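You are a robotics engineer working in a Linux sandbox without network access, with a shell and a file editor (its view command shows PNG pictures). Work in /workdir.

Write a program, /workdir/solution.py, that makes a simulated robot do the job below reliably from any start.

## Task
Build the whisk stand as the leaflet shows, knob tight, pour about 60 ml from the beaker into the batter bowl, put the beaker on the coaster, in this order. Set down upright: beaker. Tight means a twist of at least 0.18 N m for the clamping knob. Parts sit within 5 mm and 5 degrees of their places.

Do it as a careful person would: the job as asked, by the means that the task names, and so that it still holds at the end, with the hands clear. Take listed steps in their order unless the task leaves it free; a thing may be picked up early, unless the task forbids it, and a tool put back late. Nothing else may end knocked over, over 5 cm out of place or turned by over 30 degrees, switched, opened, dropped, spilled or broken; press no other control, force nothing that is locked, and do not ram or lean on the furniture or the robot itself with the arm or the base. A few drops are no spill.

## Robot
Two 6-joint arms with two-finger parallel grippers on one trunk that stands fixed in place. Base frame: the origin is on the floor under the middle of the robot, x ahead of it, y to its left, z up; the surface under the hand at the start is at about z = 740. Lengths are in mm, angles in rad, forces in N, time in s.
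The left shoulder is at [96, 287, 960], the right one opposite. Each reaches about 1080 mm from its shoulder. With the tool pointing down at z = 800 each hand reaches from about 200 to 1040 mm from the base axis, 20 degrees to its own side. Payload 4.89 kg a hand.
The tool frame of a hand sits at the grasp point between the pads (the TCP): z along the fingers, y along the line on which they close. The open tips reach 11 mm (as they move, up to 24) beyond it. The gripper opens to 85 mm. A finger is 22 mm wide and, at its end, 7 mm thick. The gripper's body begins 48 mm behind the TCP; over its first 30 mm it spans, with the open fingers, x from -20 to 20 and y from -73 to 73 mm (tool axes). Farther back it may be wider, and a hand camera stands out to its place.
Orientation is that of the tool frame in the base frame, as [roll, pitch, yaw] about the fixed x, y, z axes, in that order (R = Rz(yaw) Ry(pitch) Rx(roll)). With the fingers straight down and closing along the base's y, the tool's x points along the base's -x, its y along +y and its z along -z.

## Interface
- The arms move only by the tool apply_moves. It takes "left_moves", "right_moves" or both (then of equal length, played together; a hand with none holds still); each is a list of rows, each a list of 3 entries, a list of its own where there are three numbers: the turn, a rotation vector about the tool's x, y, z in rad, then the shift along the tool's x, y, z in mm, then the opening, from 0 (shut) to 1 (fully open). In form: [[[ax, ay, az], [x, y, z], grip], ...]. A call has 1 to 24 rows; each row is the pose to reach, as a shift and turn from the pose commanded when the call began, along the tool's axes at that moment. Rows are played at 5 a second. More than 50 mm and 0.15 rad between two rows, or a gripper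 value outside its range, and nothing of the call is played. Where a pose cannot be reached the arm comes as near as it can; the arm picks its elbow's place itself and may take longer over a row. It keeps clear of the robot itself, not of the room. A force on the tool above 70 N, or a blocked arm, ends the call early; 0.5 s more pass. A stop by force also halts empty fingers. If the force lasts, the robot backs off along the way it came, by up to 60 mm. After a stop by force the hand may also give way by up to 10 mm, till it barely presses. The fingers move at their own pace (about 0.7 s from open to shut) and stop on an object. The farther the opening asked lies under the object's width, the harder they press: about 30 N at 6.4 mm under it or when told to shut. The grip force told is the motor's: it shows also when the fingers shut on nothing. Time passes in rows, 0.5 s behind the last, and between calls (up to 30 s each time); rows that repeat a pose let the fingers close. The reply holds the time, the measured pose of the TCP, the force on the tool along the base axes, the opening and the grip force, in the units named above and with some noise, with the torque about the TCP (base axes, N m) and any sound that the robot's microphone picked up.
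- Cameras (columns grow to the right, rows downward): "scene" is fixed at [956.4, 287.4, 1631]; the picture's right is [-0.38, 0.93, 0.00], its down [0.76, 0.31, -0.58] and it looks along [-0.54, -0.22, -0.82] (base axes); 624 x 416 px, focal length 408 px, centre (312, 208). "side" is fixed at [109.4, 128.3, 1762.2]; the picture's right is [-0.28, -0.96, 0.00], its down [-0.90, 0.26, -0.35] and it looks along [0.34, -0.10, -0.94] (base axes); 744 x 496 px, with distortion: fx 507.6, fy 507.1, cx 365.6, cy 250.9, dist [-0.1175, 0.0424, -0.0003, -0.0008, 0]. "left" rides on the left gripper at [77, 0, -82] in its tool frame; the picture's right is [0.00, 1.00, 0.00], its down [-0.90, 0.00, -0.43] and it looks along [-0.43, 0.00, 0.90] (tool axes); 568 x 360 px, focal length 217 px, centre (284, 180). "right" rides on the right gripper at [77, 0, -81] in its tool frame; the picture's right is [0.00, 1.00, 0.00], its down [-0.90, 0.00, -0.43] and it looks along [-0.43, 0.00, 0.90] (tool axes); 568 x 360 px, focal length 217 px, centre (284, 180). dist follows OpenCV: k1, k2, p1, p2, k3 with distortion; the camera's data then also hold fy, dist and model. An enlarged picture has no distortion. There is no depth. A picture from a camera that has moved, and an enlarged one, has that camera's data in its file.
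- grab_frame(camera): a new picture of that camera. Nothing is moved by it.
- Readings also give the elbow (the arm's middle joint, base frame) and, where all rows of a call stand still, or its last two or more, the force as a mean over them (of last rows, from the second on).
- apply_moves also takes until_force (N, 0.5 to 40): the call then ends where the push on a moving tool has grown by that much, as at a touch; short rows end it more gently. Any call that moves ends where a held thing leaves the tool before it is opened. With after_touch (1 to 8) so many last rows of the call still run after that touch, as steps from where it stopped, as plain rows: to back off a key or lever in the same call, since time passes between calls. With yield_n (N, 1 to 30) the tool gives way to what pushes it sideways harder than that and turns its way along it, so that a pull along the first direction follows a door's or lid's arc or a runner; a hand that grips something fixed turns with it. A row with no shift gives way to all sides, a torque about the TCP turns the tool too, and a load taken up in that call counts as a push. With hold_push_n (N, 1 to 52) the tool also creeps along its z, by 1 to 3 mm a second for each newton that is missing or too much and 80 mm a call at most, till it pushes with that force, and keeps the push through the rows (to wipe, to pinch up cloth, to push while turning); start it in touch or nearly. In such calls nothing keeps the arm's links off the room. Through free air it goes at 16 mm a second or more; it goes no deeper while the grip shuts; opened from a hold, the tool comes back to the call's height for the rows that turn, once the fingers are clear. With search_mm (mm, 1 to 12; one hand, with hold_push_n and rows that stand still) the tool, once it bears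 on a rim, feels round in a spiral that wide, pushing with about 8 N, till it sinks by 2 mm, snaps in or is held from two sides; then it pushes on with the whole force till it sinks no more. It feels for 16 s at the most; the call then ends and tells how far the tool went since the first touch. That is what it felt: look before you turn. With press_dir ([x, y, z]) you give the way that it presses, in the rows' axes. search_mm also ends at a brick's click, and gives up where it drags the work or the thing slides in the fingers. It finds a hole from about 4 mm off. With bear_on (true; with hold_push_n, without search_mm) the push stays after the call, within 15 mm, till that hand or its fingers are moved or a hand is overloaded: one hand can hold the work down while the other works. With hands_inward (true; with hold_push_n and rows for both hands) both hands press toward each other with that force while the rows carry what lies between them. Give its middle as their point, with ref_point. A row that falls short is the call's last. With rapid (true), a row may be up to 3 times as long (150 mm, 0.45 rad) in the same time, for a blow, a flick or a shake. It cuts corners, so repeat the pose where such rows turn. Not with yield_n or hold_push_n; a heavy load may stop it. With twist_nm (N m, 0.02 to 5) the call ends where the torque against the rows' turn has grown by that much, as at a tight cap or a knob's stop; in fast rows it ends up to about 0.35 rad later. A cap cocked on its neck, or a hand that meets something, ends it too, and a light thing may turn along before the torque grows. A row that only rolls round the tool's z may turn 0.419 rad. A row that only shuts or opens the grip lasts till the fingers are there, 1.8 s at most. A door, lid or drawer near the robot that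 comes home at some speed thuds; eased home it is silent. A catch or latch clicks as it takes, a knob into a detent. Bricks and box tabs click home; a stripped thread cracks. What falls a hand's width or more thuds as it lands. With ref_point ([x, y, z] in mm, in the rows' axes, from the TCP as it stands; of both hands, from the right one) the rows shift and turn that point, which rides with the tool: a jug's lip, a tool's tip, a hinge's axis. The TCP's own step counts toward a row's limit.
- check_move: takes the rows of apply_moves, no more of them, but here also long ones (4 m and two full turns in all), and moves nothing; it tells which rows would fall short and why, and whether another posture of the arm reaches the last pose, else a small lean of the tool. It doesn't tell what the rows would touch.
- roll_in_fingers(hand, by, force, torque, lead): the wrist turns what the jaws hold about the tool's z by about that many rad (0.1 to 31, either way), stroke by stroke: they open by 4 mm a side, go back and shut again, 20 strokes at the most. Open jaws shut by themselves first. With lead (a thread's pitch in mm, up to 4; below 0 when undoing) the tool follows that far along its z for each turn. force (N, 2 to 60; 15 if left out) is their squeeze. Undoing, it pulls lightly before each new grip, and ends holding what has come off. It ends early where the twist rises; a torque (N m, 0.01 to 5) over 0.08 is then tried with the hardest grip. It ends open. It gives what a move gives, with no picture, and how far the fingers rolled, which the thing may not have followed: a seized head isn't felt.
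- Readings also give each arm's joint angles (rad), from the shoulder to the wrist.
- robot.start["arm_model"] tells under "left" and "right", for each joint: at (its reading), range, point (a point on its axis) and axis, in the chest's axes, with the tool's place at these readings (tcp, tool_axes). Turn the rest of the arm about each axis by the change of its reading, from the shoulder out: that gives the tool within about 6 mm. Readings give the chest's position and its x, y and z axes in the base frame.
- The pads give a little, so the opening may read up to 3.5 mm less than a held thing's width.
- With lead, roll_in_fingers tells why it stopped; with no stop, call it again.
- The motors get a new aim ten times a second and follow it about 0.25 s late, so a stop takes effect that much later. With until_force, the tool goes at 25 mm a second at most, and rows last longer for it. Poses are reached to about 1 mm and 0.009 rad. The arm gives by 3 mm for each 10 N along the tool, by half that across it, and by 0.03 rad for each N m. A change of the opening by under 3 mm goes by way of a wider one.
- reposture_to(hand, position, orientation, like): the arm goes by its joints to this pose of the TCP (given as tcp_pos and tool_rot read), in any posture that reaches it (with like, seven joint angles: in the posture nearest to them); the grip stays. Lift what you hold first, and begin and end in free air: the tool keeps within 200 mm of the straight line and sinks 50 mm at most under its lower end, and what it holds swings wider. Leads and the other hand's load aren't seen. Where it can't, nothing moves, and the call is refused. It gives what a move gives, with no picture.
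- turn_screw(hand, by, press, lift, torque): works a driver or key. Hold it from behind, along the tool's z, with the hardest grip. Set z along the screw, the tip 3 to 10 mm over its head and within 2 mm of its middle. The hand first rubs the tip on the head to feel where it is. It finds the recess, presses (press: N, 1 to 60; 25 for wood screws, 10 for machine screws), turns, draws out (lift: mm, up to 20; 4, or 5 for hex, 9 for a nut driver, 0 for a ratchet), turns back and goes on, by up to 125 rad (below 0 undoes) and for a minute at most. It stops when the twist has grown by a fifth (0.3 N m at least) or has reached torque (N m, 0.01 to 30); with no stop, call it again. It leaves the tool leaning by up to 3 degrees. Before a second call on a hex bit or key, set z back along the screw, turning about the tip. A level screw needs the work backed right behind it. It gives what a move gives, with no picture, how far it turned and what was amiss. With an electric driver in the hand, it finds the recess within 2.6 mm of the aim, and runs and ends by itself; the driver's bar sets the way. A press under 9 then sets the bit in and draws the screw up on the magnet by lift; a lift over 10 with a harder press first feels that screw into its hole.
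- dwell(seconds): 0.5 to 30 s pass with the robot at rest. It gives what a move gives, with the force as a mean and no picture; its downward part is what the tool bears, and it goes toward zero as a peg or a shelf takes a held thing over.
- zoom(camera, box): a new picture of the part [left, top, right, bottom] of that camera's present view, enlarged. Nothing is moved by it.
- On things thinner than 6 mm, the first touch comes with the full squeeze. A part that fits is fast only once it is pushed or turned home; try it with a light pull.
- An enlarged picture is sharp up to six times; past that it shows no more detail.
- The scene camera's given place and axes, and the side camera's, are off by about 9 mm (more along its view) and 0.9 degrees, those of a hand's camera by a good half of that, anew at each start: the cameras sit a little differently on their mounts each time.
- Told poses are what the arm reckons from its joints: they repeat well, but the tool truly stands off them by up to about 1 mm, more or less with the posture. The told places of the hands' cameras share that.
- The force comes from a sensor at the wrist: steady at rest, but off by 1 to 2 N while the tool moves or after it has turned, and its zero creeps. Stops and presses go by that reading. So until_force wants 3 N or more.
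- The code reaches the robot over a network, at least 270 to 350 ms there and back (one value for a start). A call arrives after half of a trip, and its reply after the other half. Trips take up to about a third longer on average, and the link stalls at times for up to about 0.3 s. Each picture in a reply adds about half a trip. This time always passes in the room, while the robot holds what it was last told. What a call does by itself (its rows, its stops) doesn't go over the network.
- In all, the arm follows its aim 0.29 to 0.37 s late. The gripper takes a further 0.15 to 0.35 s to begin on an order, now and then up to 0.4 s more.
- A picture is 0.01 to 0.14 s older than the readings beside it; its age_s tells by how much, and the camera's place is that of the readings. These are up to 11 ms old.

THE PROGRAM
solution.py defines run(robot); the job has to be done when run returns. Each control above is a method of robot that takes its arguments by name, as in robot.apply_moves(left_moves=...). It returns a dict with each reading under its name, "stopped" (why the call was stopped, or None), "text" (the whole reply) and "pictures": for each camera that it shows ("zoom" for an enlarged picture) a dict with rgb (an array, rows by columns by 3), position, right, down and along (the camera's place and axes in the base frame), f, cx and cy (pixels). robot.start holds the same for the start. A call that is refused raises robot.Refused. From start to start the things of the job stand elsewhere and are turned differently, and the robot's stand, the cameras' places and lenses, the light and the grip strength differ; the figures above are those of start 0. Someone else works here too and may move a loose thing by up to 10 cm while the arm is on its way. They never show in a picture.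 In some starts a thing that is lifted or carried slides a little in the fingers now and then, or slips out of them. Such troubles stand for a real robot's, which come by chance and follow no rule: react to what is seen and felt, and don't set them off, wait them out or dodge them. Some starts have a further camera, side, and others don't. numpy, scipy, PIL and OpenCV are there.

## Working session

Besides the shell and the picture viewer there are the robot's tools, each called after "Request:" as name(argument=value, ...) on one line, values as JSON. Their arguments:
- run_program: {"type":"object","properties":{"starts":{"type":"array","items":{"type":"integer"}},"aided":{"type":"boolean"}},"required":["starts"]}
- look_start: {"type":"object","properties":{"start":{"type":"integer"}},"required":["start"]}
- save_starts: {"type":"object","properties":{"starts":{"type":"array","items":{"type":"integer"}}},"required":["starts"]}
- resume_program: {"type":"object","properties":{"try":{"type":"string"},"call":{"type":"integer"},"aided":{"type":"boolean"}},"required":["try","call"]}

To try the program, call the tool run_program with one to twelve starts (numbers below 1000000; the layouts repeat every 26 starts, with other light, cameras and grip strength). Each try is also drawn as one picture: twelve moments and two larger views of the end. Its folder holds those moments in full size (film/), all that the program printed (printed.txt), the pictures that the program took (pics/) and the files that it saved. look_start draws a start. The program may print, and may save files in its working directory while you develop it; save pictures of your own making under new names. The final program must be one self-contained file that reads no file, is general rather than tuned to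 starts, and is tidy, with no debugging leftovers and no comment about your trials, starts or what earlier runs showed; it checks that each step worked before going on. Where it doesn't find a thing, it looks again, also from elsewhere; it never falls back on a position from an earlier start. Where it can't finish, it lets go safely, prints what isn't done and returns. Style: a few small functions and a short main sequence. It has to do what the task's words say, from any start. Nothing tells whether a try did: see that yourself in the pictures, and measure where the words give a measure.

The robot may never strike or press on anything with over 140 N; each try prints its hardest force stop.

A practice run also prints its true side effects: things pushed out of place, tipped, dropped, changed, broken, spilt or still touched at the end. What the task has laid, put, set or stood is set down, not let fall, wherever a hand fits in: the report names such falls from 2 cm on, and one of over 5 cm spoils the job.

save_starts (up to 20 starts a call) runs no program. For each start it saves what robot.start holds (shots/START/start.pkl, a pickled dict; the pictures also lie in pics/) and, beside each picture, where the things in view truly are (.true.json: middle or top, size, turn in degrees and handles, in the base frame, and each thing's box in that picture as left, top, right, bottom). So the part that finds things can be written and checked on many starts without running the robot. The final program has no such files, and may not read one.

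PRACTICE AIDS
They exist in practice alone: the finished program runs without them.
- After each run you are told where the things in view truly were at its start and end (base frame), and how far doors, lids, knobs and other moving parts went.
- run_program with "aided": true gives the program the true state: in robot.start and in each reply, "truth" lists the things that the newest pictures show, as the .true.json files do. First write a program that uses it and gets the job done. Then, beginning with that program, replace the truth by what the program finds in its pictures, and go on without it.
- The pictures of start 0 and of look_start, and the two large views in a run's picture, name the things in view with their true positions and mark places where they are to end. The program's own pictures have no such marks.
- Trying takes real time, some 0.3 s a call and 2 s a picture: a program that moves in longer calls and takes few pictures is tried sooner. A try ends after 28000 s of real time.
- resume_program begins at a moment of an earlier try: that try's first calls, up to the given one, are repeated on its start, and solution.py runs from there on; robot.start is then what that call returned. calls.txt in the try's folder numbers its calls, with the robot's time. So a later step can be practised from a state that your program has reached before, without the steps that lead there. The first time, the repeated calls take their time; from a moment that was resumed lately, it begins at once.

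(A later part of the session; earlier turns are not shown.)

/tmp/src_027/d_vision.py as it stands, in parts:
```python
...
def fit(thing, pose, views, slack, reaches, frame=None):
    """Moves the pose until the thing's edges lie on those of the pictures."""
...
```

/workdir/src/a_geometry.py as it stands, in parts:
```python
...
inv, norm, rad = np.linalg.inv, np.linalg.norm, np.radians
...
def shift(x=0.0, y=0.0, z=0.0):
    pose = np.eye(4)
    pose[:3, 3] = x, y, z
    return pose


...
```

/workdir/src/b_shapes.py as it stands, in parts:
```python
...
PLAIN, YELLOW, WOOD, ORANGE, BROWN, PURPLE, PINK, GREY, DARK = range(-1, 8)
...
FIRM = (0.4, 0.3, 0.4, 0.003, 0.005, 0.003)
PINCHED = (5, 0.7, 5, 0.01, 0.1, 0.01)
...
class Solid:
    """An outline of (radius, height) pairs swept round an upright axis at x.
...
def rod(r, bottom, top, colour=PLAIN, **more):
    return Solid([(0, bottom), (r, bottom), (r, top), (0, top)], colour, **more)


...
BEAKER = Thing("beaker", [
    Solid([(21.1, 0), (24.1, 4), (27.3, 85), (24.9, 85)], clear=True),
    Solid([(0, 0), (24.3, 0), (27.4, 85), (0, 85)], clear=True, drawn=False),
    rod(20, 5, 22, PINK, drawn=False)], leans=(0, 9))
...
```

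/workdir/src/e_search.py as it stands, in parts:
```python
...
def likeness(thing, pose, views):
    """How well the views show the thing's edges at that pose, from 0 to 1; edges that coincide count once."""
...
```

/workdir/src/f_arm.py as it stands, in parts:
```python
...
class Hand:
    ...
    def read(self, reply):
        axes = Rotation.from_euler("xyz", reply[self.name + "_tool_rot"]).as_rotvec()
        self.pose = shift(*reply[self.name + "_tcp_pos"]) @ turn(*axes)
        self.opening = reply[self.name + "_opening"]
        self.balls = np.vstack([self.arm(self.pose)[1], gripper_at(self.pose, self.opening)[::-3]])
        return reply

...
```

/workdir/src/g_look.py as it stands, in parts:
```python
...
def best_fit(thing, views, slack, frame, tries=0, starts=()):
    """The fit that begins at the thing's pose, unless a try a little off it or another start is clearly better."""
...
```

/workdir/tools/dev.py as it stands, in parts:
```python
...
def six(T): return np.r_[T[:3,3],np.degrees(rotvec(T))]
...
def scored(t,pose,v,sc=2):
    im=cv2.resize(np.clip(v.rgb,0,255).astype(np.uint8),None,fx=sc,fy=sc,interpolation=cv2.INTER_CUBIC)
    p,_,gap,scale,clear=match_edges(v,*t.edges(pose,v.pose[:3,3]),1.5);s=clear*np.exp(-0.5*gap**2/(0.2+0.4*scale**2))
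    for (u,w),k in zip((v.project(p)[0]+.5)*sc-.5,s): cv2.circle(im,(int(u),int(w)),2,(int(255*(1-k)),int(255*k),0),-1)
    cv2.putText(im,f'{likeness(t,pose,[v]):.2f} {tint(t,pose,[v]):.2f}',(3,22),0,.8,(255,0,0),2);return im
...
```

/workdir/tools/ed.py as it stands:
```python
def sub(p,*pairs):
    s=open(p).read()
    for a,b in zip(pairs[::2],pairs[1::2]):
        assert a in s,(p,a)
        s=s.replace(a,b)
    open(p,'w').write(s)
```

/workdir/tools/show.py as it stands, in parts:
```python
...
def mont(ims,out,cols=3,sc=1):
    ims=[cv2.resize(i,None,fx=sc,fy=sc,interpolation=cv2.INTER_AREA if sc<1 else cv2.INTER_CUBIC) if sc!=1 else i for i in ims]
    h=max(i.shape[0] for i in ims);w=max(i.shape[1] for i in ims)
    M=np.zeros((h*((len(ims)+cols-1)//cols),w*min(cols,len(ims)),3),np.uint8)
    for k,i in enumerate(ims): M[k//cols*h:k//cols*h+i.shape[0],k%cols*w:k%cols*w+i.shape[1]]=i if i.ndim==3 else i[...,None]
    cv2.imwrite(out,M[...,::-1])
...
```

View /workdir/tmp/a.png

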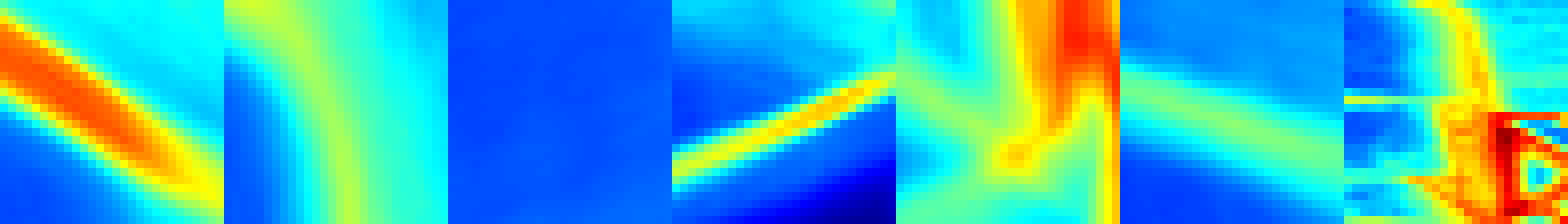

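```bash
cd /workdir && cat > tmp/b2.py <<'E'
__name__='x';exec(open('/workdir/tmp/b1.py').read())
V={'old':([(21.1,0),(24.1,4),(27.3,85),(24.9,85)],rod(20,5,22,PINK,drawn=False)),
'a':([(21.1,0),(24.1,4),(27.3,85),(24.3,86)],rod(22,5,24,PINK,drawn=False)),
'b':([(21.1,0.5),(23.8,4),(27.3,85),(24.3,86)],rod(22,5,24,PINK,drawn=False)),
'c':([(21.1,1),(23.8,4),(27.5,86),(24.3,86)],rod(22,5,24,PINK,drawn=False))}
for k in sys.argv[1:]:
    BEAKER.solids[0]=Solid(V[k][0],clear=True);BEAKER.solids[2]=V[k][1];R=[]
    for run,n,v,p,fr in D:
        BEAKER.pose=p;sunk=[shift(z=-d)@p for d in range(0,45,5)]
        a=best_fit(BEAKER,[v],FIRM,fr);b=best_fit(BEAKER,[v],PINCHED,fr,50,sunk)
        la,lb=likeness(BEAKER,a,[v]),likeness(BEAKER,b,[v]);R.append([la,lb/la,*six(inv(fr)@b@inv(p)@fr)[[0,2,4]]])
    R=np.array(R);print(k,'mean',R.mean(0),'sd',R.std(0),'top ratios',np.sort(R[:,1])[-5:])
E
python3 tmp/b2.py old a > tmp/o1.txt & python3 tmp/b2.py b c; wait; cat tmp/o1.txt
```

```text
b mean [ 0.42  1.16  0.76 -0.33 -1.57] sd [0.05 0.17 1.84 1.14 1.36] top ratios [1.34 1.38 1.41 1.71 1.95]
c mean [ 0.39  1.23  1.21  0.14 -1.71] sd [0.06 0.19 2.44 2.08 2.21] top ratios [1.4  1.44 1.63 1.92 2.01]
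old mean [ 0.41  1.21  0.57 -0.54 -1.98] sd [0.06 0.23 1.65 1.24 1.53] top ratios [1.44 1.45 1.64 1.69 2.54]
a mean [ 0.41  1.19  0.5  -0.15 -1.61] sd [0.06 0.21 1.81 1.08 1.23] top ratios [1.39 1.46 1.59 1.87 2.21]
```

```bash
cd /workdir && cat > tmp/b3.py <<'E'
__name__='x';exec(open('/workdir/tmp/b1.py').read())
BEAKER.solids[2]=rod(22,5,24,PINK,drawn=False)
def f(x):
    BEAKER.solids[0]=Solid(x.reshape(-1,2),clear=True)
    return np.mean([likeness(BEAKER,fit(BEAKER,p,[v],FIRM,(1.2,),fr),[v]) for run,n,v,p,fr in D])
x=np.array([21.1,.5,23.8,4,27.3,85,24.3,86]);b=f(x)
for s in (.8,.8,.4,.4,.2):
    for i in range(8):
        for d in (-s,s):
            y=x.copy();y[i]+=d;c=f(y)
            if c>b:x,b=y,c
    print(x,round(b,3))
BEAKER.solids[0]=Solid(x.reshape(-1,2),clear=True)
L=sorted(D,key=lambda d:likeness(BEAKER,d[3],[d[2]]))
print([d[:2] for d in L[:4]])
mont([scored(BEAKER,d[3],d[2],1.5)[60:,250:600] for d in L[:4]+L[25:26]],'tmp/a.png',5)
E
python3 tmp/b3.py
```

```text
[21.1  0.5 23.8  4.8 26.5 85.  24.3 85.2] 0.43
[21.1  0.5 23.8  4.8 25.7 85.  25.1 85.2] 0.441
[21.5  0.5 23.8  4.8 25.3 85.4 25.1 85.6] 0.448
[21.5  0.5 24.2  5.2 24.9 85.4 24.7 85.6] 0.454
[21.3  0.5 24.2  5.  24.7 85.6 24.7 85.6] 0.456
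[('027_start4', 358), ('027_start4', 376), ('029_start27', 282), ('027_start7', 234)]
```

View /workdir/tmp/a.png

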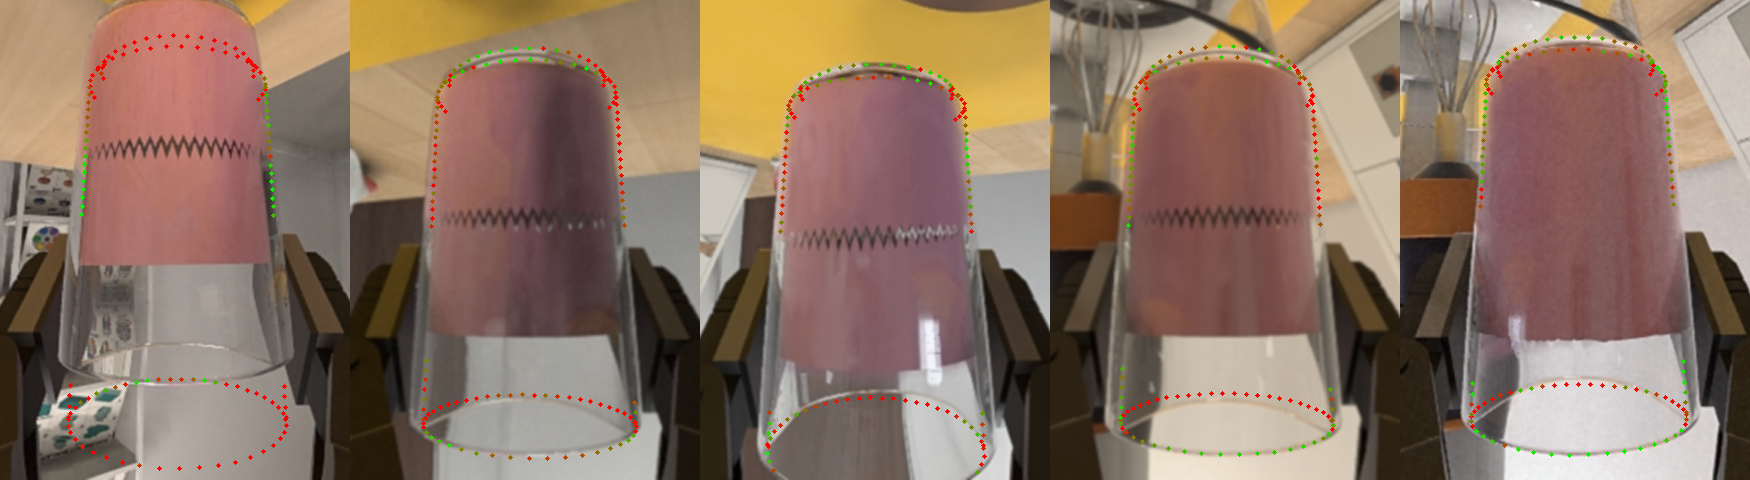

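```bash
cd /workdir && python3 - <<'E'
exec(open('tools/ed.py').read())
s=open('tmp/b2.py').read()
s=s.replace("for k in sys.argv","""V['d']=([(21.1,0),(24.3,4),(27.3,85),(24.6,85.5),(23,5)],rod(22,5,24,PINK,drawn=False))
V['e']=([(21.1,0),(24.3,4),(27.3,85),(24.6,85.5),(22.4,4.5)],rod(22,5,24,PINK,drawn=False))
V['f']=([(21.3,0.3),(24.3,4),(27.3,85),(24.6,85.5),(23.4,5.5)],rod(22,5,24,PINK,drawn=False))
D=[d for d in D if d[:2]!=('027_start4',358)]
for k in sys.argv""")
open('tmp/b2.py','w').write(s)
E
python3 tmp/b2.py old d > tmp/o1.txt & python3 tmp/b2.py e f; wait; cat tmp/o1.txt
```

```text
e mean [ 0.42  1.12  0.57 -0.57 -1.75] sd [0.05 0.1  0.54 0.7  1.12] top ratios [1.21 1.21 1.21 1.39 1.65]
f mean [ 0.42  1.11  0.74 -0.67 -1.81] sd [0.04 0.08 0.61 0.73 1.14] top ratios [1.21 1.21 1.22 1.25 1.41]
old mean [ 0.41  1.18  0.36 -0.66 -1.9 ] sd [0.05 0.14 0.68 0.91 1.45] top ratios [1.34 1.44 1.45 1.64 1.69]
d mean [ 0.42  1.12  0.67 -0.67 -1.85] sd [0.04 0.09 0.61 0.78 1.21] top ratios [1.22 1.23 1.24 1.32 1.51]
```

```bash
cd /workdir && cat tools/mk.sh && wc -l src/*.py && cat src/b_shapes.py
```

```text
#!/bin/bash
# mk.sh [final | trial.py]
cd /workdir
if [ "$1" = final ]; then cat src/*.py > solution.py; else cat src/*.py tools/hooks.py $1 > solution.py; fi
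python3 -c "import runpy;runpy.run_path(\"solution.py\")"
   76 src/a_geometry.py
  215 src/b_shapes.py
   33 src/c_body.py
  134 src/d_vision.py
  156 src/e_search.py
  202 src/f_arm.py
  133 src/g_look.py
  172 src/h_grip.py
  184 src/i_build.py
   90 src/j_pour.py
   54 src/z_main.py
 1449 total
# ---------------------------------------------------------------- shapes

PLAIN, YELLOW, WOOD, ORANGE, BROWN, PURPLE, PINK, GREY, DARK = range(-1, 8)

# How far a fit may shift and turn a pose.
SLIDE = (30, 30, 1e-4, 1e-6, 1e-6, 0.3)
FLAT = (30, 30, 5, 1e-6, 1e-6, 0.3)
FREE = (30, 30, 30, 0.2, 0.2, 0.3)
SETTLED = (5, 5, 0.2, 0.002, 0.002, 0.05)
FIRM = (0.4, 0.3, 0.4, 0.003, 0.005, 0.003)
PINCHED = (5, 0.7, 5, 0.01, 0.1, 0.01)
RIM_HELD = (1, 1, 5, 0.05, 0.1, 0.03)


class Solid:
    """An outline of (radius, height) pairs swept round an upright axis at x.

    The sweep follows a circle, which ripple gives six lobes, or a square, which stretch lengthens along x.
    """
    CELL, BORDER = 0.25, 12

    def __init__(self, outline, colour=PLAIN, square=False, x=0.0, stretch=0.0, ripple=0.0, clear=False, drawn=True):
        self.outline = np.array(outline, float)
        self.colour, self.square, self.x, self.stretch, self.ripple = colour, square, x, stretch, ripple
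        self.clear, self.drawn = clear, drawn
        self.low = self.outline.min(0) - self.BORDER
        self.high = self.outline.max(0) + self.BORDER
        self.table = self.distance_table()
        self.wall, self.slope = self.wall_points()
        self.creases = self.crease_points()

    def distance_table(self):
        outline = np.where(self.outline * [1, np.nan] == 0, -2 * self.BORDER, self.outline)
        inside = np.zeros(((self.high - self.low) / self.CELL + 2).astype(int)[::-1], np.uint8)
        cv2.fillPoly(inside, [np.rint((outline - self.low) / self.CELL).astype(np.int32)], 1)
        outer, inner = (cv2.distanceTransform(part, cv2.DIST_L2, 5) for part in (1 - inside, inside))
        return (outer - np.maximum(inner - 1, 0)).T * self.CELL

    def wall_points(self):
        points, slopes = [], []
        for a, b in itertools.pairwise(self.outline):
            count = int(abs(b[1] - a[1]) / 2.1)
            points += [a + (b - a) * (k + 0.5) / count for k in range(count)]
            slopes += [unit(b - a)] * count
        return np.reshape(points, (-1, 2)), np.reshape(slopes, (-1, 2))

    def corners(self, r, z):
        if self.square:
            signs = (1, 1), (-1, 1), (-1, -1), (1, -1)
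            return np.array([(self.x + i * (r + self.stretch), j * r, z) for i, j in signs])
        bearings = around(int(9 * r ** 0.5 + 0.3))
        spokes = np.exp(1j * bearings) * (r - self.ripple * np.cos(6 * bearings))
        return np.c_[spokes.real + self.x, spokes.imag, np.full(len(spokes), z)]

    def crease_points(self):
        """Rows of point and direction along the solid's own edges."""
        rows = []
        for r, z in self.outline[self.outline[:, 0] > 0]:
            loop = self.corners(r, z)
            if not self.square:
                rows += list(np.c_[loop, unit(np.roll(loop, -1, 0) - np.roll(loop, 1, 0))])
            for a, b in zip(loop, np.roll(loop, -1, 0)) if self.square else ():
                count = int(2.1 * norm(b - a) ** 0.5)
                rows += [np.r_[a + (b - a) * t, unit(b - a)] for t in np.linspace(0.1, 0.9, count)]
        for point, slope in zip(self.wall, self.slope) if self.square else ():
            loop = self.corners(*point)
            rows += list(np.c_[loop, unit(self.corners(*point + slope) - loop)])
        return np.array(rows)

    def skin(self, count=150):
        """Points spread over the surface."""
        a, b = self.outline[:-1], self.outline[1:]
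        area = np.r_[0, np.cumsum(norm(b - a, axis=1) * (a + b)[:, 0])]
        r, z = (np.interp(np.linspace(0, area[-1], count), area, column) for column in self.outline.T)
        bearing = np.arange(count) * 2.4
        if self.square:
            r = r / np.maximum(abs(np.cos(bearing)), abs(np.sin(bearing)))
        x = r * np.cos(bearing) * (1 + self.stretch / self.outline[:, 0].max())
        return np.c_[x + self.x, r * np.sin(bearing), z]

    def edges(self, eye):
        """Creases and, where the solid is round, its limbs as seen from the eye."""
        if self.square:
            return self.creases
        (r, z), (dr, dz) = self.wall.T, self.slope.T
        towards = complex(eye[0] - self.x, eye[1])
        cosine = (r + dr / dz * (eye[2] - z)) / (abs(towards) + 1e-6)
        rows = [self.creases]
        for sign in (-1, 1):
            spoke = np.exp(1j * (np.angle(towards) + sign * np.arccos(np.clip(cosine, -1, 1))))
            limb = np.c_[r * spoke.real + self.x, r * spoke.imag, z, dr * spoke.real, dr * spoke.imag, dz]
            rows.append(limb[abs(cosine) < 0.95])
        return np.vstack(rows)

    def distance(self, points):
        """Signed distance, a little short off the corners."""
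        x, y = abs(points[..., 0] - self.x) - self.stretch, abs(points[..., 1])
        r = np.maximum(x, y) if self.square else np.sqrt(x * x + y * y)
        if self.ripple:
            r = r + self.ripple * np.cos(6 * np.arctan2(y, x))
        near_r = np.clip(r, self.low[0], self.high[0])
        near_z = np.clip(points[..., 2], self.low[1], self.high[1])
        beyond = np.sqrt((r - near_r) ** 2 + (points[..., 2] - near_z) ** 2)
        return beyond + self.table[((near_r - self.low[0]) / self.CELL + 0.5).astype(int),
                                   ((near_z - self.low[1]) / self.CELL + 0.5).astype(int)]


def rod(r, bottom, top, colour=PLAIN, **more):
    return Solid([(0, bottom), (r, bottom), (r, top), (0, top)], colour, **more)


def block(length, width, bottom, top, colour=PLAIN, **more):
    return rod(width / 2, bottom, top, colour, square=True, stretch=(length - width) / 2, **more)


class Thing:
    """A rigid thing; its origin is in its underside, and it looks the same after a turn by 1 / fold."""
    RAY_STEPS = np.r_[np.geomspace(1.5, 130, 18), 160, 190]

    def __init__(self, name, solids, fold=0, leans=(0,)):
        self.name, self.solids, self.fold, self.leans = name, solids, fold, leans
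        self.pose, self.slack = None, FREE if any(leans) else FLAT
        self.seated, self.full, self.failed = False, None, []
        skins = [solid.skin() for solid in solids]
        self.skin = np.vstack(skins)
        self.colours = np.repeat([solid.colour for solid in solids], [len(skin) for skin in skins])
        self.middle = (self.skin.min(0) + self.skin.max(0)) / 2
        self.radius = norm(self.skin - self.middle, axis=1).max()

    @property
    def centre(self):
        return place(self.pose, self.middle)

    def distance(self, pose, points, opaque=False):
        local = place(inv(pose), points)
        result = np.full(local.shape[:-1], np.inf)
        for solid in self.solids:
            if not (opaque and solid.clear):
                result = np.minimum(result, solid.distance(local))
        return result

    def others(self):
        return [thing for thing in THINGS if thing is not self and thing.pose is not None]

    def shows(self, pose, points, eye):
        """Which of its points neither this thing nor another one hides from the eye."""
        middle = place(pose, self.middle)
        rays = points + unit(eye - points) * np.minimum(self.RAY_STEPS, norm(eye - middle))[:, None, None]
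        sight = middle + unit(eye - middle) * np.arange(0, 220, 20)[:, None]
        shown = self.distance(pose, rays, opaque=True).min(0) > -0.3
        for other in self.others():
            if other is not BOARD and other.distance(other.pose, sight, opaque=True).min() < self.radius:
                shown[shown] = other.distance(other.pose, rays[:, shown], opaque=True).min(0) > -0.5
        return shown

    def edges(self, pose, eye):
        """Points and directions of the edges that the eye sees."""
        rows = np.vstack([solid.edges(place(inv(pose), eye)) for solid in self.solids if solid.drawn])
        points, directions = place(pose, rows[:, :3]), rows[:, 3:] @ pose[:3, :3].T
        shown = self.shows(pose, points, eye)
        return points[shown], directions[shown]


def spigot(z):
    return Solid([(0, z), (11, z), (11, z + 9.2), (9, z + 12), (0, z + 12)])


TABLE_Z = 740.0
SOCKET_X, SEAT_X, RING_X = 87.0, -38.4, -108.2

BOARD = Thing("board", [block(740, 320, 0, 8, YELLOW)], fold=2)
LEAFLET = Thing("leaflet", [block(420, 300, 0, 2, GREY)], fold=2, leans=(60,))
REST = Thing("column rest", [block(120, 60, 0, 36, WOOD)], fold=2)
HOLDER = Thing("whisk holder", [
    Solid([(0, 0), (36, 3.6), (26.6, 3.6), (26.6, 130), (22.9, 130), (22.9, 3.6), (0, 3.6)], WOOD, clear=True)])
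COASTER = Thing("coaster", [rod(45, 0, 8, BROWN)], leans=(0, 10))
FOOT = Thing("foot", [
    block(234.6, 149.7, 0, 16, GREY),
    Solid([(10.3, 16), (19, 16), (19, 52), (12.3, 52), (10.3, 50), (10.3, 16)], GREY, square=True, x=SOCKET_X),
    Solid([(48, 16), (56, 16), (56, 20), (48, 19)], DARK, x=SEAT_X)], fold=1)
COLUMN = Thing("column", [
    block(20, 20, 0, 115), block(30, 30, 115, 120, GREY),
    block(14, 14, 120, 138, GREY), rod(3.8, 138, 150)], fold=4, leans=(0, 87))
BOWL = Thing("bowl", [
    Solid([(74, 75.5), (70.8, 75.5)], clear=True),
    Solid([(0, 0), (28, 0), (45, 6), (58, 18), (66, 32), (71, 50), (74, 75), (70.8, 75), (68, 50), (63, 33),
           (55, 20), (43, 9), (27, 4), (0, 4)], drawn=False)], leans=(0, 5))
ARM = Thing("holder arm", [
    Solid([(7.3, 0), (17, 0), (17, 20), (8.8, 20), (7.3, 18.5), (7.3, 0)], ORANGE, square=True),
    Solid([(21.5, 0), (29, 0), (29, 20), (23, 20), (21.5, 18.5)], ORANGE, x=RING_X),
    block(66, 24, 2, 18, ORANGE, x=-49)], fold=1, leans=(0, 9))
KNOB = Thing("knob", [
    Solid([(4.2, 0), (11, 0), (11, 11), (0, 11), (0, 9), (4.2, 9)], DARK),
    Solid([(0, 11), (16, 11), (16, 23), (14, 25), (0, 25)], DARK, ripple=0.8)], fold=6, leans=(0, 5))
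WHISK = Thing("whisk", [
    Solid([(0, 0), (10, 3), (16, 10), (18, 18), (15.5, 32), (2.5, 69.5), (0, 69.5)], clear=True, drawn=False),
    rod(6.3, 69.7, 91.7),
    Solid([(0, 91.7), (8.7, 91.7), (20.6, 103.7), (20.6, 122), (25.9, 122), (25.9, 142), (23.9, 144), (0, 144)], DARK),
    spigot(144)], leans=range(0, 106, 12))
MOTOR = Thing("motor", [
    rod(24.2, 0, 35.4, DARK), Solid([(0, 35.4), (24.4, 35.4), (23.7, 66), (0, 66)]),
    Solid([(0, 66), (23.2, 66), (22.5, 100), (0, 100)], DARK), spigot(100)], leans=(0, 10, 90))
BATTERY = Thing("battery", [
    Solid([(0, 12), (11.3, 12), (11.3, 0), (23.1, 0), (23.3, 36), (21, 41.1), (0, 43)], PURPLE)], leans=(0, 14, 28, 90))
BEAKER = Thing("beaker", [
    Solid([(21.1, 0), (24.1, 4), (27.3, 85), (24.9, 85)], clear=True),
    Solid([(0, 0), (24.3, 0), (27.4, 85), (0, 85)], clear=True, drawn=False),
    rod(20, 5, 22, PINK, drawn=False)], leans=(0, 9))

PARTS = [COLUMN, ARM, KNOB, WHISK, MOTOR, BATTERY]
SMALL = [KNOB, BATTERY]
THINGS = [BOARD, FOOT, LEAFLET, COASTER, REST, BOWL, BEAKER, BATTERY, ARM, MOTOR, WHISK, KNOB, COLUMN, HOLDER]
BARE_SPOTS = []
```

```bash
cd /workdir && cat src/a_geometry.py src/c_body.py src/d_vision.py src/e_search.py
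```

```text
"""Builds the whisk stand, pours from the beaker into the bowl and sets the beaker on the coaster.

Things are found by fitting their shapes to the pictures of the hand cameras. Lengths are in mm,
angles in rad, and a pose is a 4 x 4 matrix in the base frame.
"""
import collections
import contextlib
import functools
import itertools

import cv2
import numpy as np
from scipy.ndimage import median_filter
from scipy.spatial.transform import Rotation

UP = np.array([0.0, 0.0, 1.0])
DOWN = np.diag([-1.0, 1.0, -1.0, 1.0])
inv, norm, rad = np.linalg.inv, np.linalg.norm, np.radians


class Trouble(Exception):
    """A step did not work."""


# ---------------------------------------------------------------- poses

def shift(x=0.0, y=0.0, z=0.0):
    pose = np.eye(4)
    pose[:3, 3] = x, y, z
    return pose


def turn(x=0.0, y=0.0, z=0.0):
    pose = np.eye(4)
    pose[:3, :3] = cv2.Rodrigues(np.array([x, y, z], float))[0]
    return pose


def step(six):
    return shift(*six[:3]) @ turn(*six[3:])


def rotvec(pose):
    return Rotation.from_matrix(pose[:3, :3]).as_rotvec()


def place(pose, points):
    return np.asarray(points) @ pose[:3, :3].T + pose[:3, 3]


def unit(vectors):
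    return vectors / (norm(vectors, axis=-1, keepdims=True) + 1e-9)


def angle(a, b):
    return np.arccos(np.clip(unit(a) @ unit(b), -1, 1))


def upright(pose):
    """The same place and heading, without the lean."""
    axis = unit(np.cross(pose[:3, 2], UP)) * angle(pose[:3, 2], UP)
    return shift(*pose[:3, 3]) @ turn(*axis) @ turn(*rotvec(pose))


def around(count):
    return np.arange(count) * 2 * np.pi / count


def between(a, b, mm, radians):
    """Poses on the straight way from a to b, at most so far apart, without a."""
    way = inv(a) @ b
    six = np.r_[way[:3, 3], rotvec(way)]
    count = int(max(norm(six[:3]) / mm, norm(six[3:]) / radians)) + 1
    return [a @ step(six * (k + 1) / count) for k in range(count)]


# ---------------------------------------------------------------- the robot's own shape

def tip_z(opening):
    """How far the finger tips reach beyond the TCP."""
    return np.sqrt(57.2 ** 2 - (opening / 2 - 4.9) ** 2) - 32.4


def gripper_blocks(opening):
    """Corners of the parts of the gripper that its own camera sees."""
    y, tip = opening / 2, tip_z(opening)
    pad = [(y - 1, tip + 1.5), (y + 9, tip + 1.5), (y + 15, tip - 8), (y + 15, tip - 40), (y - 1, tip - 40)]
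    joint = [(y - 1, tip - 36), (y + 15, tip - 36), (y + 34, tip - 44), (74, -85), (y - 1, tip - 50)]
    knuckle = [(y - 2, tip - 48), (y + 12, tip - 50), (50, -85), (5, -77)]
    palm = [(0, -58), (17, -58), (45, -85), (0, -85)]
    return [[(x, side * y, z) for y, z in outline for x in (-half, half)]
            for outline, half in ((pad, 12.5), (joint, 16), (knuckle, 21), (palm, 18)) for side in (-1, 1)]


@functools.cache
def gripper_balls(opening):
    """Balls (x, y, z, radius) that fill the gripper."""
    y, tip = opening / 2, tip_z(opening)
    balls = [(x, y + 3.5, tip - back, 3.5) for x in (-7.5, 0, 7.5) for back in (3.5, 11, 18.5, 26, 34)]
    balls += [(x, y + 8, tip - back, 5.5) for x in (-3, 3) for back in (11, 21, 31)]
    balls += [(x, y + out, tip - back, 6.5) for x in (-8, 8) for out, back in ((7, 44), (16, 49), (25, 51))]
    balls += [(x, 13 + t * (y - 6), -77 + t * (tip + 33), 6.5) for x in (-12, 0, 12) for t in (0.3, 0.6)]
    balls += [(0, 63 + t * (y - 38), -78 + t * (tip + 27), 13) for t in (0, 0.35, 0.7)]
    balls += [(0, 8, -62, 14), (0, 25, -84, 21)]
    balls = [(x, side * y, z, r) for x, y, z, r in balls for side in (-1, 1)]
    balls += [(0, 0, z, 42) for z in (-130, -165, -200, -240, -275)]
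    return np.array(balls + [(-43, 0, -101, 27), (80, 0, -98, 30), (55, 0, -115, 16)])


# ---------------------------------------------------------------- pictures

# Least and most log(red / green), log(green / blue) and lightness, from YELLOW to DARK.
COLOUR_RANGES = np.float32([
    (0.00, 0.35, 0.55, 9.00, 0.45, 9.00), (0.06, 0.30, 0.12, 0.58, 0.50, 9.00),
    (0.31, 0.90, 0.26, 0.95, 0.30, 9.00), (0.16, 0.50, 0.00, 0.36, 0.20, 0.78),
    (0.15, 9.00, -9.0, -0.33, 0.10, 9.00), (0.20, 0.70, -0.35, 0.20, 0.55, 9.00),
    (-0.12, 0.13, -0.12, 0.15, 0.45, 9.00), (-0.20, 0.24, -0.33, 0.22, -9.0, 0.62)])


class View:
    """A picture of a hand's camera, whose told place is corrected by that hand's mount."""

    def __init__(self, picture, hand):
        axes = np.column_stack([picture[key] for key in ("right", "down", "along")])
        self.told = shift(*picture["position"]) @ turn(*rotvec(axes))
        self.hand, self.f = hand, picture["f"]
        self.centre = np.array([picture["cx"], picture["cy"]]) - 0.5
        self.rgb = cv2.GaussianBlur(np.asarray(picture["rgb"], np.float32), (0, 0), 0.7)
        self.free = np.zeros(self.rgb.shape[:2], np.uint8)
        self.free[3:-3, 3:-3] = 1
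        for corners in gripper_blocks(hand.opening):
            pixels = self.project(place(hand.pose, corners))[0]
            cv2.fillConvexPoly(self.free, cv2.convexHull(pixels.astype(np.int32)), 0)

    @property
    def pose(self):
        return self.told @ self.hand.mount

    def project(self, points):
        local = place(inv(self.pose), points)
        depth = np.maximum(local[..., 2], 5)
        return local[..., :2] * self.f / depth[..., None] + self.centre, depth

    def colours(self):
        """How well each pixel fits each colour, from 0 to 1."""
        r, g, b = np.moveaxis(np.log(self.rgb + 15), 2, 0)
        light = self.rgb.max(2) / np.percentile(self.rgb[..., 0], 88)
        shades = np.dstack([r - g, g - b, light])[:, :, None]
        inside = np.minimum(shades - COLOUR_RANGES[:, ::2], COLOUR_RANGES[:, 1::2] - shades).min(3)
        return np.clip(0.5 + inside / 0.12, 0, 1)


def sample(image, pixels):
    shape = pixels.shape[:-1] + image.shape[2:]
    if not len(pixels):
        return np.zeros(shape)
    flat = np.asarray(pixels, np.float32).reshape(len(pixels), -1, 2)
    return cv2.remap(image, flat, None, cv2.INTER_LINEAR).reshape(shape)


def match_edges(view, points, directions, reach):
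    """Seeks the picture's edge within reach of each edge point.

    Gives the points in view, the way across each edge, the gap along it, the mm per pixel there and
    how clear the edge is (0 to 1).
    """
    pixels, depth = view.project(points)
    seen = sample(view.free, pixels) > 0
    points, pixels, scale = points[seen], pixels[seen], depth[seen] / view.f
    across = unit(np.cross(directions[seen], points - view.pose[:3, 3]))
    normal = across @ view.pose[:3, :2]
    scale, normal = scale * norm(normal, axis=1), unit(normal)
    stride = np.maximum(reach / scale / 8, 0.6)
    ticks = np.arange(-10, 11)
    lines = pixels[:, None] + (normal * stride[:, None])[:, None] * ticks[:, None]
    aside = (normal[:, ::-1] * [1, -1] * np.maximum(0.7 / scale, 1)[:, None])[:, None]
    a, b, c = (sample(view.rgb, lines + k * aside) for k in (-1, 0, 1))
    line = (a + b + c) / 3
    jump = norm(line[:, 2:] - line[:, :-2], axis=2) / np.minimum(stride, 1.5)[:, None]
    jump *= sample(view.free, lines[:, 1:-1]) > 0
    before, peak, after = jump[:, :-2], jump[:, 1:-1], jump[:, 2:]
    gap = ticks[2:-2] + np.clip(0.5 * (after - before) / np.maximum(2 * peak - before - after, 1e-3), -1, 1)
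    gap *= (stride * scale)[:, None]
    strength = np.maximum(peak - norm(a - c, axis=2)[:, 2:-2], 0) / (line[:, 2:-2].mean(2) + 60)
    clear = (peak >= np.maximum(before, after)) * strength ** 2 / (strength ** 2 + 0.07 ** 2)
    spread = np.maximum(0.6 * reach, scale)[:, None]
    best = np.arange(len(points)), np.argmax(clear * np.exp(-0.5 * (gap / spread) ** 2), axis=1)
    return points, across, gap[best], scale, clear[best]


def edge_rows(thing, pose, view, reach):
    """Each edge point's line of action (6 numbers about the base origin), its gap and its weight."""
    points, across, gap, scale, clear = match_edges(view, *thing.edges(pose, view.pose[:3, 3]), reach)
    return np.c_[across, np.cross(points, across)], gap, np.hypot(0.5 * scale, 0.2 * reach), clear


def in_frame(lines, frame):
    """How a small step in that frame moves each edge point across its edge."""
    across, moment = lines[:, :3], lines[:, 3:] - np.cross(frame[:3, 3], lines[:, :3])
    return np.c_[across @ frame[:3, :3], moment @ frame[:3, :3]]


def solve(rows, gap, noise, clear, slack, so_far):
    """The robust least squares step; slack tells how far each unknown is expected to go in all."""
    change = np.zeros(len(slack))
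    for width in (4, 2.5, 1.5, 1.5):
        weight = 0.1 * clear / noise ** 2 / (1 + ((gap - rows @ change) / noise / width) ** 2) ** 2
        change = np.linalg.solve(rows.T * weight @ rows + np.diag(slack ** -2.0),
                                 rows.T @ (weight * gap) - so_far / slack ** 2)
    return change


def fit(thing, pose, views, slack, reaches, frame=None):
    """Moves the pose until the thing's edges lie on those of the pictures."""
    frame = shift(*place(pose, thing.middle)) if frame is None else frame
    local, so_far = inv(frame) @ pose, np.zeros(6)
    for reach in reaches:
        lines, *rest = map(np.concatenate, zip(*(edge_rows(thing, frame @ local, view, reach) for view in views)))
        change = solve(in_frame(lines, frame), *rest, np.array(slack), so_far)
        frame, so_far = frame @ step(change), so_far + change
    return frame @ local


def calibrate(hands, things, views, reaches):
    """Fits the cameras' mounts together with the poses of things that lie flat."""
    unknowns = [*hands, *things]
    slack = np.ravel([(6, 6, 6, 0.01, 0.01, 0.01)] * len(hands) + [SLIDE if t is BOARD else FLAT for t in things])
    for reach in reaches:
        found = []
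        for thing, view in itertools.product(things, views):
            lines, *rest = edge_rows(thing, thing.pose, view, reach)
            rows = np.zeros((len(lines), len(unknowns), 6))
            rows[:, unknowns.index(thing)] = in_frame(lines, thing.pose)
            rows[:, unknowns.index(view.hand)] = -in_frame(lines, view.pose)
            found.append((rows.reshape(len(lines), len(slack)), *rest))
        change = solve(*map(np.concatenate, zip(*found)), slack, 0 * slack).reshape(-1, 6)
        for hand, six in zip(hands, change):
            hand.mount = hand.mount @ step(six)
        for thing, six in zip(things, change[len(hands):]):
            thing.pose = thing.pose @ step(six)


# ---------------------------------------------------------------- finding things

LIKE_ENOUGH = 0.25


class Cues:
    """For each cell of the space over the table, the colours and level edges that the views agree on."""
    CELL, BEARINGS = 4.0, 8

    def __init__(self, views, low=(130, -700, TABLE_Z), high=(1170, 640, TABLE_Z + 190)):
        self.low = np.array(low, float)
        xs, ys, zs = (np.arange(a, b, self.CELL) for a, b in zip(low, high))
        self.shape = len(zs), len(ys), len(xs)
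        layers = [self.layers(view, (self.low + high) / 2) for view in views]
        self.grid = np.stack([self.level(views, layers, z) for z in zs], axis=1)
        self.grid *= self.over_table()
        self.cells = self.grid.reshape(len(self.grid), -1)

    def over_table(self):
        top = cv2.morphologyEx(np.uint8(self.grid[YELLOW, 0] + self.grid[WOOD, 0] > 3), cv2.MORPH_OPEN, np.ones((9, 9)))
        return cv2.dilate(cv2.fillConvexPoly(top, cv2.convexHull(cv2.findNonZero(top)), 1), np.ones((15, 15)))

    def bare_spots(self):
        """Places on the bare table or board, each with the room that it has all round."""
        for colour, height in ((WOOD, 0), (YELLOW, 2)):
            bare = np.pad(np.uint8(self.grid[colour, height] > 3), 1)
            room = cv2.distanceTransform(cv2.medianBlur(bare, 5), cv2.DIST_L2, 5)[1::6, 1::6] * self.CELL
            for y, x in np.argwhere(room > 50):
                yield self.low + self.CELL * np.array([6 * x, 6 * y, height]), min(room[y, x], 100)

    def strike(self, thing):
        """Takes out the cues that a found thing explains."""
        margin = 30 if thing is LEAFLET else 3
        skin = place(thing.pose, thing.skin) - self.low
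        low = np.clip((skin.min(0) - margin - 8) // self.CELL, 0, self.shape[::-1]).astype(int)
        high = np.clip((skin.max(0) + margin + 8) // self.CELL, 0, self.shape[::-1]).astype(int)
        cells = np.indices(high - low).reshape(3, -1).T + low
        x, y, z = cells[thing.distance(thing.pose, self.low + self.CELL * cells) < margin].T
        self.grid[:, z, y, x] = 0

    def layers(self, view, middle):
        blur = 0.3 * self.CELL * view.f / norm(middle - view.pose[:3, 3])
        stack = np.dstack([np.log(view.rgb + 50), view.free, view.colours]).astype(np.float32)
        return [cv2.GaussianBlur(stack[..., k:k + 4], (0, 0), blur) for k in (0, 4, 8)]

    def level(self, views, layers, z):
        plane = np.array([[self.CELL, 0, self.low[0]], [0, self.CELL, self.low[1]], [0, 0, z], [0, 0, 1]])
        count, total = 0.7, 0
        for view, images in zip(views, layers):
            lens = np.array([[view.f, 0, view.centre[0]], [0, view.f, view.centre[1]], [0, 0, 1]])
            warp = lens @ inv(view.pose)[:3] @ plane
            flat = [channel for image in images for channel in cv2.split(cv2.warpPerspective(
                image, warp, self.shape[:0:-1], flags=cv2.WARP_INVERSE_MAP | cv2.INTER_LINEAR))]
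            seen = cv2.erode(np.float32(flat[3] > 0.99), None)
            dx, dy = (np.array([cv2.Sobel(c, -1, k, 1 - k) for c in flat[:3]]) for k in (1, 0))
            xx, yy, xy = (dx * dx).sum(0), (dy * dy).sum(0), (dx * dy).sum(0)
            energy = xx + yy + 0.15
            total = total + seen * np.array([(yy - xx) / energy, -2 * xy / energy, *flat[4:]])
            count = count + seen
        edges = [total[0] * np.cos(double) + total[1] * np.sin(double) for double in around(self.BEARINGS)]
        return np.rint(np.clip(np.array([*total[2:], *edges]) / count, 0, 1) * 7).astype(np.uint8)

    def best_places(self, thing, attitude, rise):
        """The best scores and poses of the thing in that attitude, with its lowest point up to rise."""
        corner = place(attitude, thing.skin).min(0)
        pose, eye = shift(*-corner) @ attitude, UP * 1e5
        points, directions = thing.edges(pose, eye)
        bearing = np.rint(np.arctan2(directions[:, 1], directions[:, 0]) / np.pi * self.BEARINGS) % self.BEARINGS
        edges = np.c_[points / self.CELL, bearing + len(COLOUR_RANGES)][abs(directions[:, 2]) < 0.9]
        skin = place(pose, thing.skin)
        skin = np.c_[skin / self.CELL, thing.colours][thing.shows(pose, skin, eye) & (thing.colours != PLAIN)]
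        groups = [[edges[::2], edges[1::2]], [skin[skin[:, 3] == colour] for colour in set(skin[:, 3])]]
        size = (int(rise / self.CELL) + 1) * self.shape[1] * self.shape[2]
        edge, colour = (sum(self.votes(group, size) // len(kind) for group in kind) for kind in groups)
        score = np.multiply(edge, np.uint8(colour // 2 + 15), dtype=np.uint16).reshape(-1, *self.shape[1:])
        for _ in range(30 if attitude[2, 2] > 0.99 else 6):
            z, y, x = np.unravel_index(score.argmax(), score.shape)
            yield int(score[z, y, x]), shift(*self.low + self.CELL * np.array([x, y, z])) @ pose
            score[:, max(y - 6, 0):y + 7, max(x - 6, 0):x + 7] = 0

    def votes(self, marks, size):
        """For each shift of the marks (cell and cue), the sum of the cues under 36 of them."""
        marks = np.rint(marks[marks[:, 2] < self.shape[0]]).astype(int)
        total = np.zeros(size, np.uint8)
        for x, y, z, cue in marks[np.arange(36) * len(marks) // 36] if len(marks) else ():
            cells = self.cells[cue, max((z * self.shape[1] + y) * self.shape[2] + x, 0):][:size]
            total[:len(cells)] += cells
        return total


def attitudes(thing):
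    """The ways in which the thing may stand, lean or lie."""
    count = int(2 * np.pi * thing.radius / 10) + 1
    for lean in rad(thing.leans):
        if lean > 1:
            yield from (turn(z=heading) @ turn(x=lean) for heading in around(count))
        elif not thing.fold:
            yield from (turn(z=heading) @ turn(x=lean) for heading in around(int(count * np.sin(lean)) + 1))
        elif lean == 0:
            yield from (turn(z=heading / thing.fold) for heading in around(count // thing.fold + 2))


def likeness(thing, pose, views):
    """How well the views show the thing's edges at that pose, from 0 to 1; edges that coincide count once."""
    scores, weights = [[LIKE_ENOUGH]], [[12]]
    for view in views:
        points, _, gap, scale, clear = match_edges(view, *thing.edges(pose, view.pose[:3, 3]), 1.5)
        pixel = view.project(points)[0] @ [1, 1j]
        crowd = np.maximum(1 - abs(pixel[:, None] - pixel) * scale / 3, 0).sum(0)
        scores.append(clear * np.exp(-0.5 * gap ** 2 / (0.2 + 0.4 * scale ** 2)))
        weights.append(1 / crowd)
    return np.average(np.concatenate(scores), weights=np.concatenate(weights))


def tint(thing, pose, views):
    """How well the views show the thing's colours at that pose, from 0.3 to 1."""
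    skin, scores = place(pose, thing.skin), [np.zeros(3)]
    for view in views:
        pixels = view.project(skin)[0]
        seen = (sample(view.free, pixels) > 0) & thing.shows(pose, skin, view.pose[:3, 3]) & (thing.colours != PLAIN)
        columns, rows = np.rint(pixels[seen]).astype(int).T
        scores.append(view.colours[rows, columns, thing.colours[seen]])
    return min(1, 0.3 + np.concatenate(scores).mean()) if thing.colours.max() > PLAIN else 1


def overlaps(thing, pose):
    """Whether the thing would stick in another one; it may dip into the hole of the column rest."""
    skin = place(pose, thing.skin)
    return any(np.mean(other.distance(other.pose, skin) < (-13 if other is REST else -3)) > 0.12
               for other in thing.others())


def guesses(thing, cues):
    """Distinct likely poses, the best first, upright and other ones in turn."""
    rise = 60 if thing in PARTS else 24 if any(thing.leans) else 8
    hits = [hit for attitude in attitudes(thing) for hit in cues.best_places(thing, attitude, rise)]
    ends = thing.middle + thing.radius * np.array([UP, -UP, (thing.fold == 1, 0, 0)])
    kinds = [], []
    for _, pose in sorted(hits, key=lambda hit: -hit[0]):
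        kind = kinds[int(pose[2, 2] < 0.8)]
        if len(kind) < 45 and all(norm(place(pose, ends) - place(guess, ends), axis=1).max() > 30 for guess in kind):
            kind.append(pose)
    return [pose for pair in itertools.zip_longest(*kinds) for pose in pair if pose is not None]


def search(thing, views, cues):
    """The likeness and the pose of the best match for the thing."""
    best = 0, None
    for tried, guess in enumerate(guesses(thing, cues)):
        pose = fit(thing, guess, views, thing.slack, (7, 5, 3, 2))
        score = 0 if overlaps(thing, pose) else likeness(thing, pose, views) * tint(thing, pose, views)
        if score > best[0]:
            best = score, pose
        if tried >= 3 and best[0] > 0.42:
            break
    return best
```

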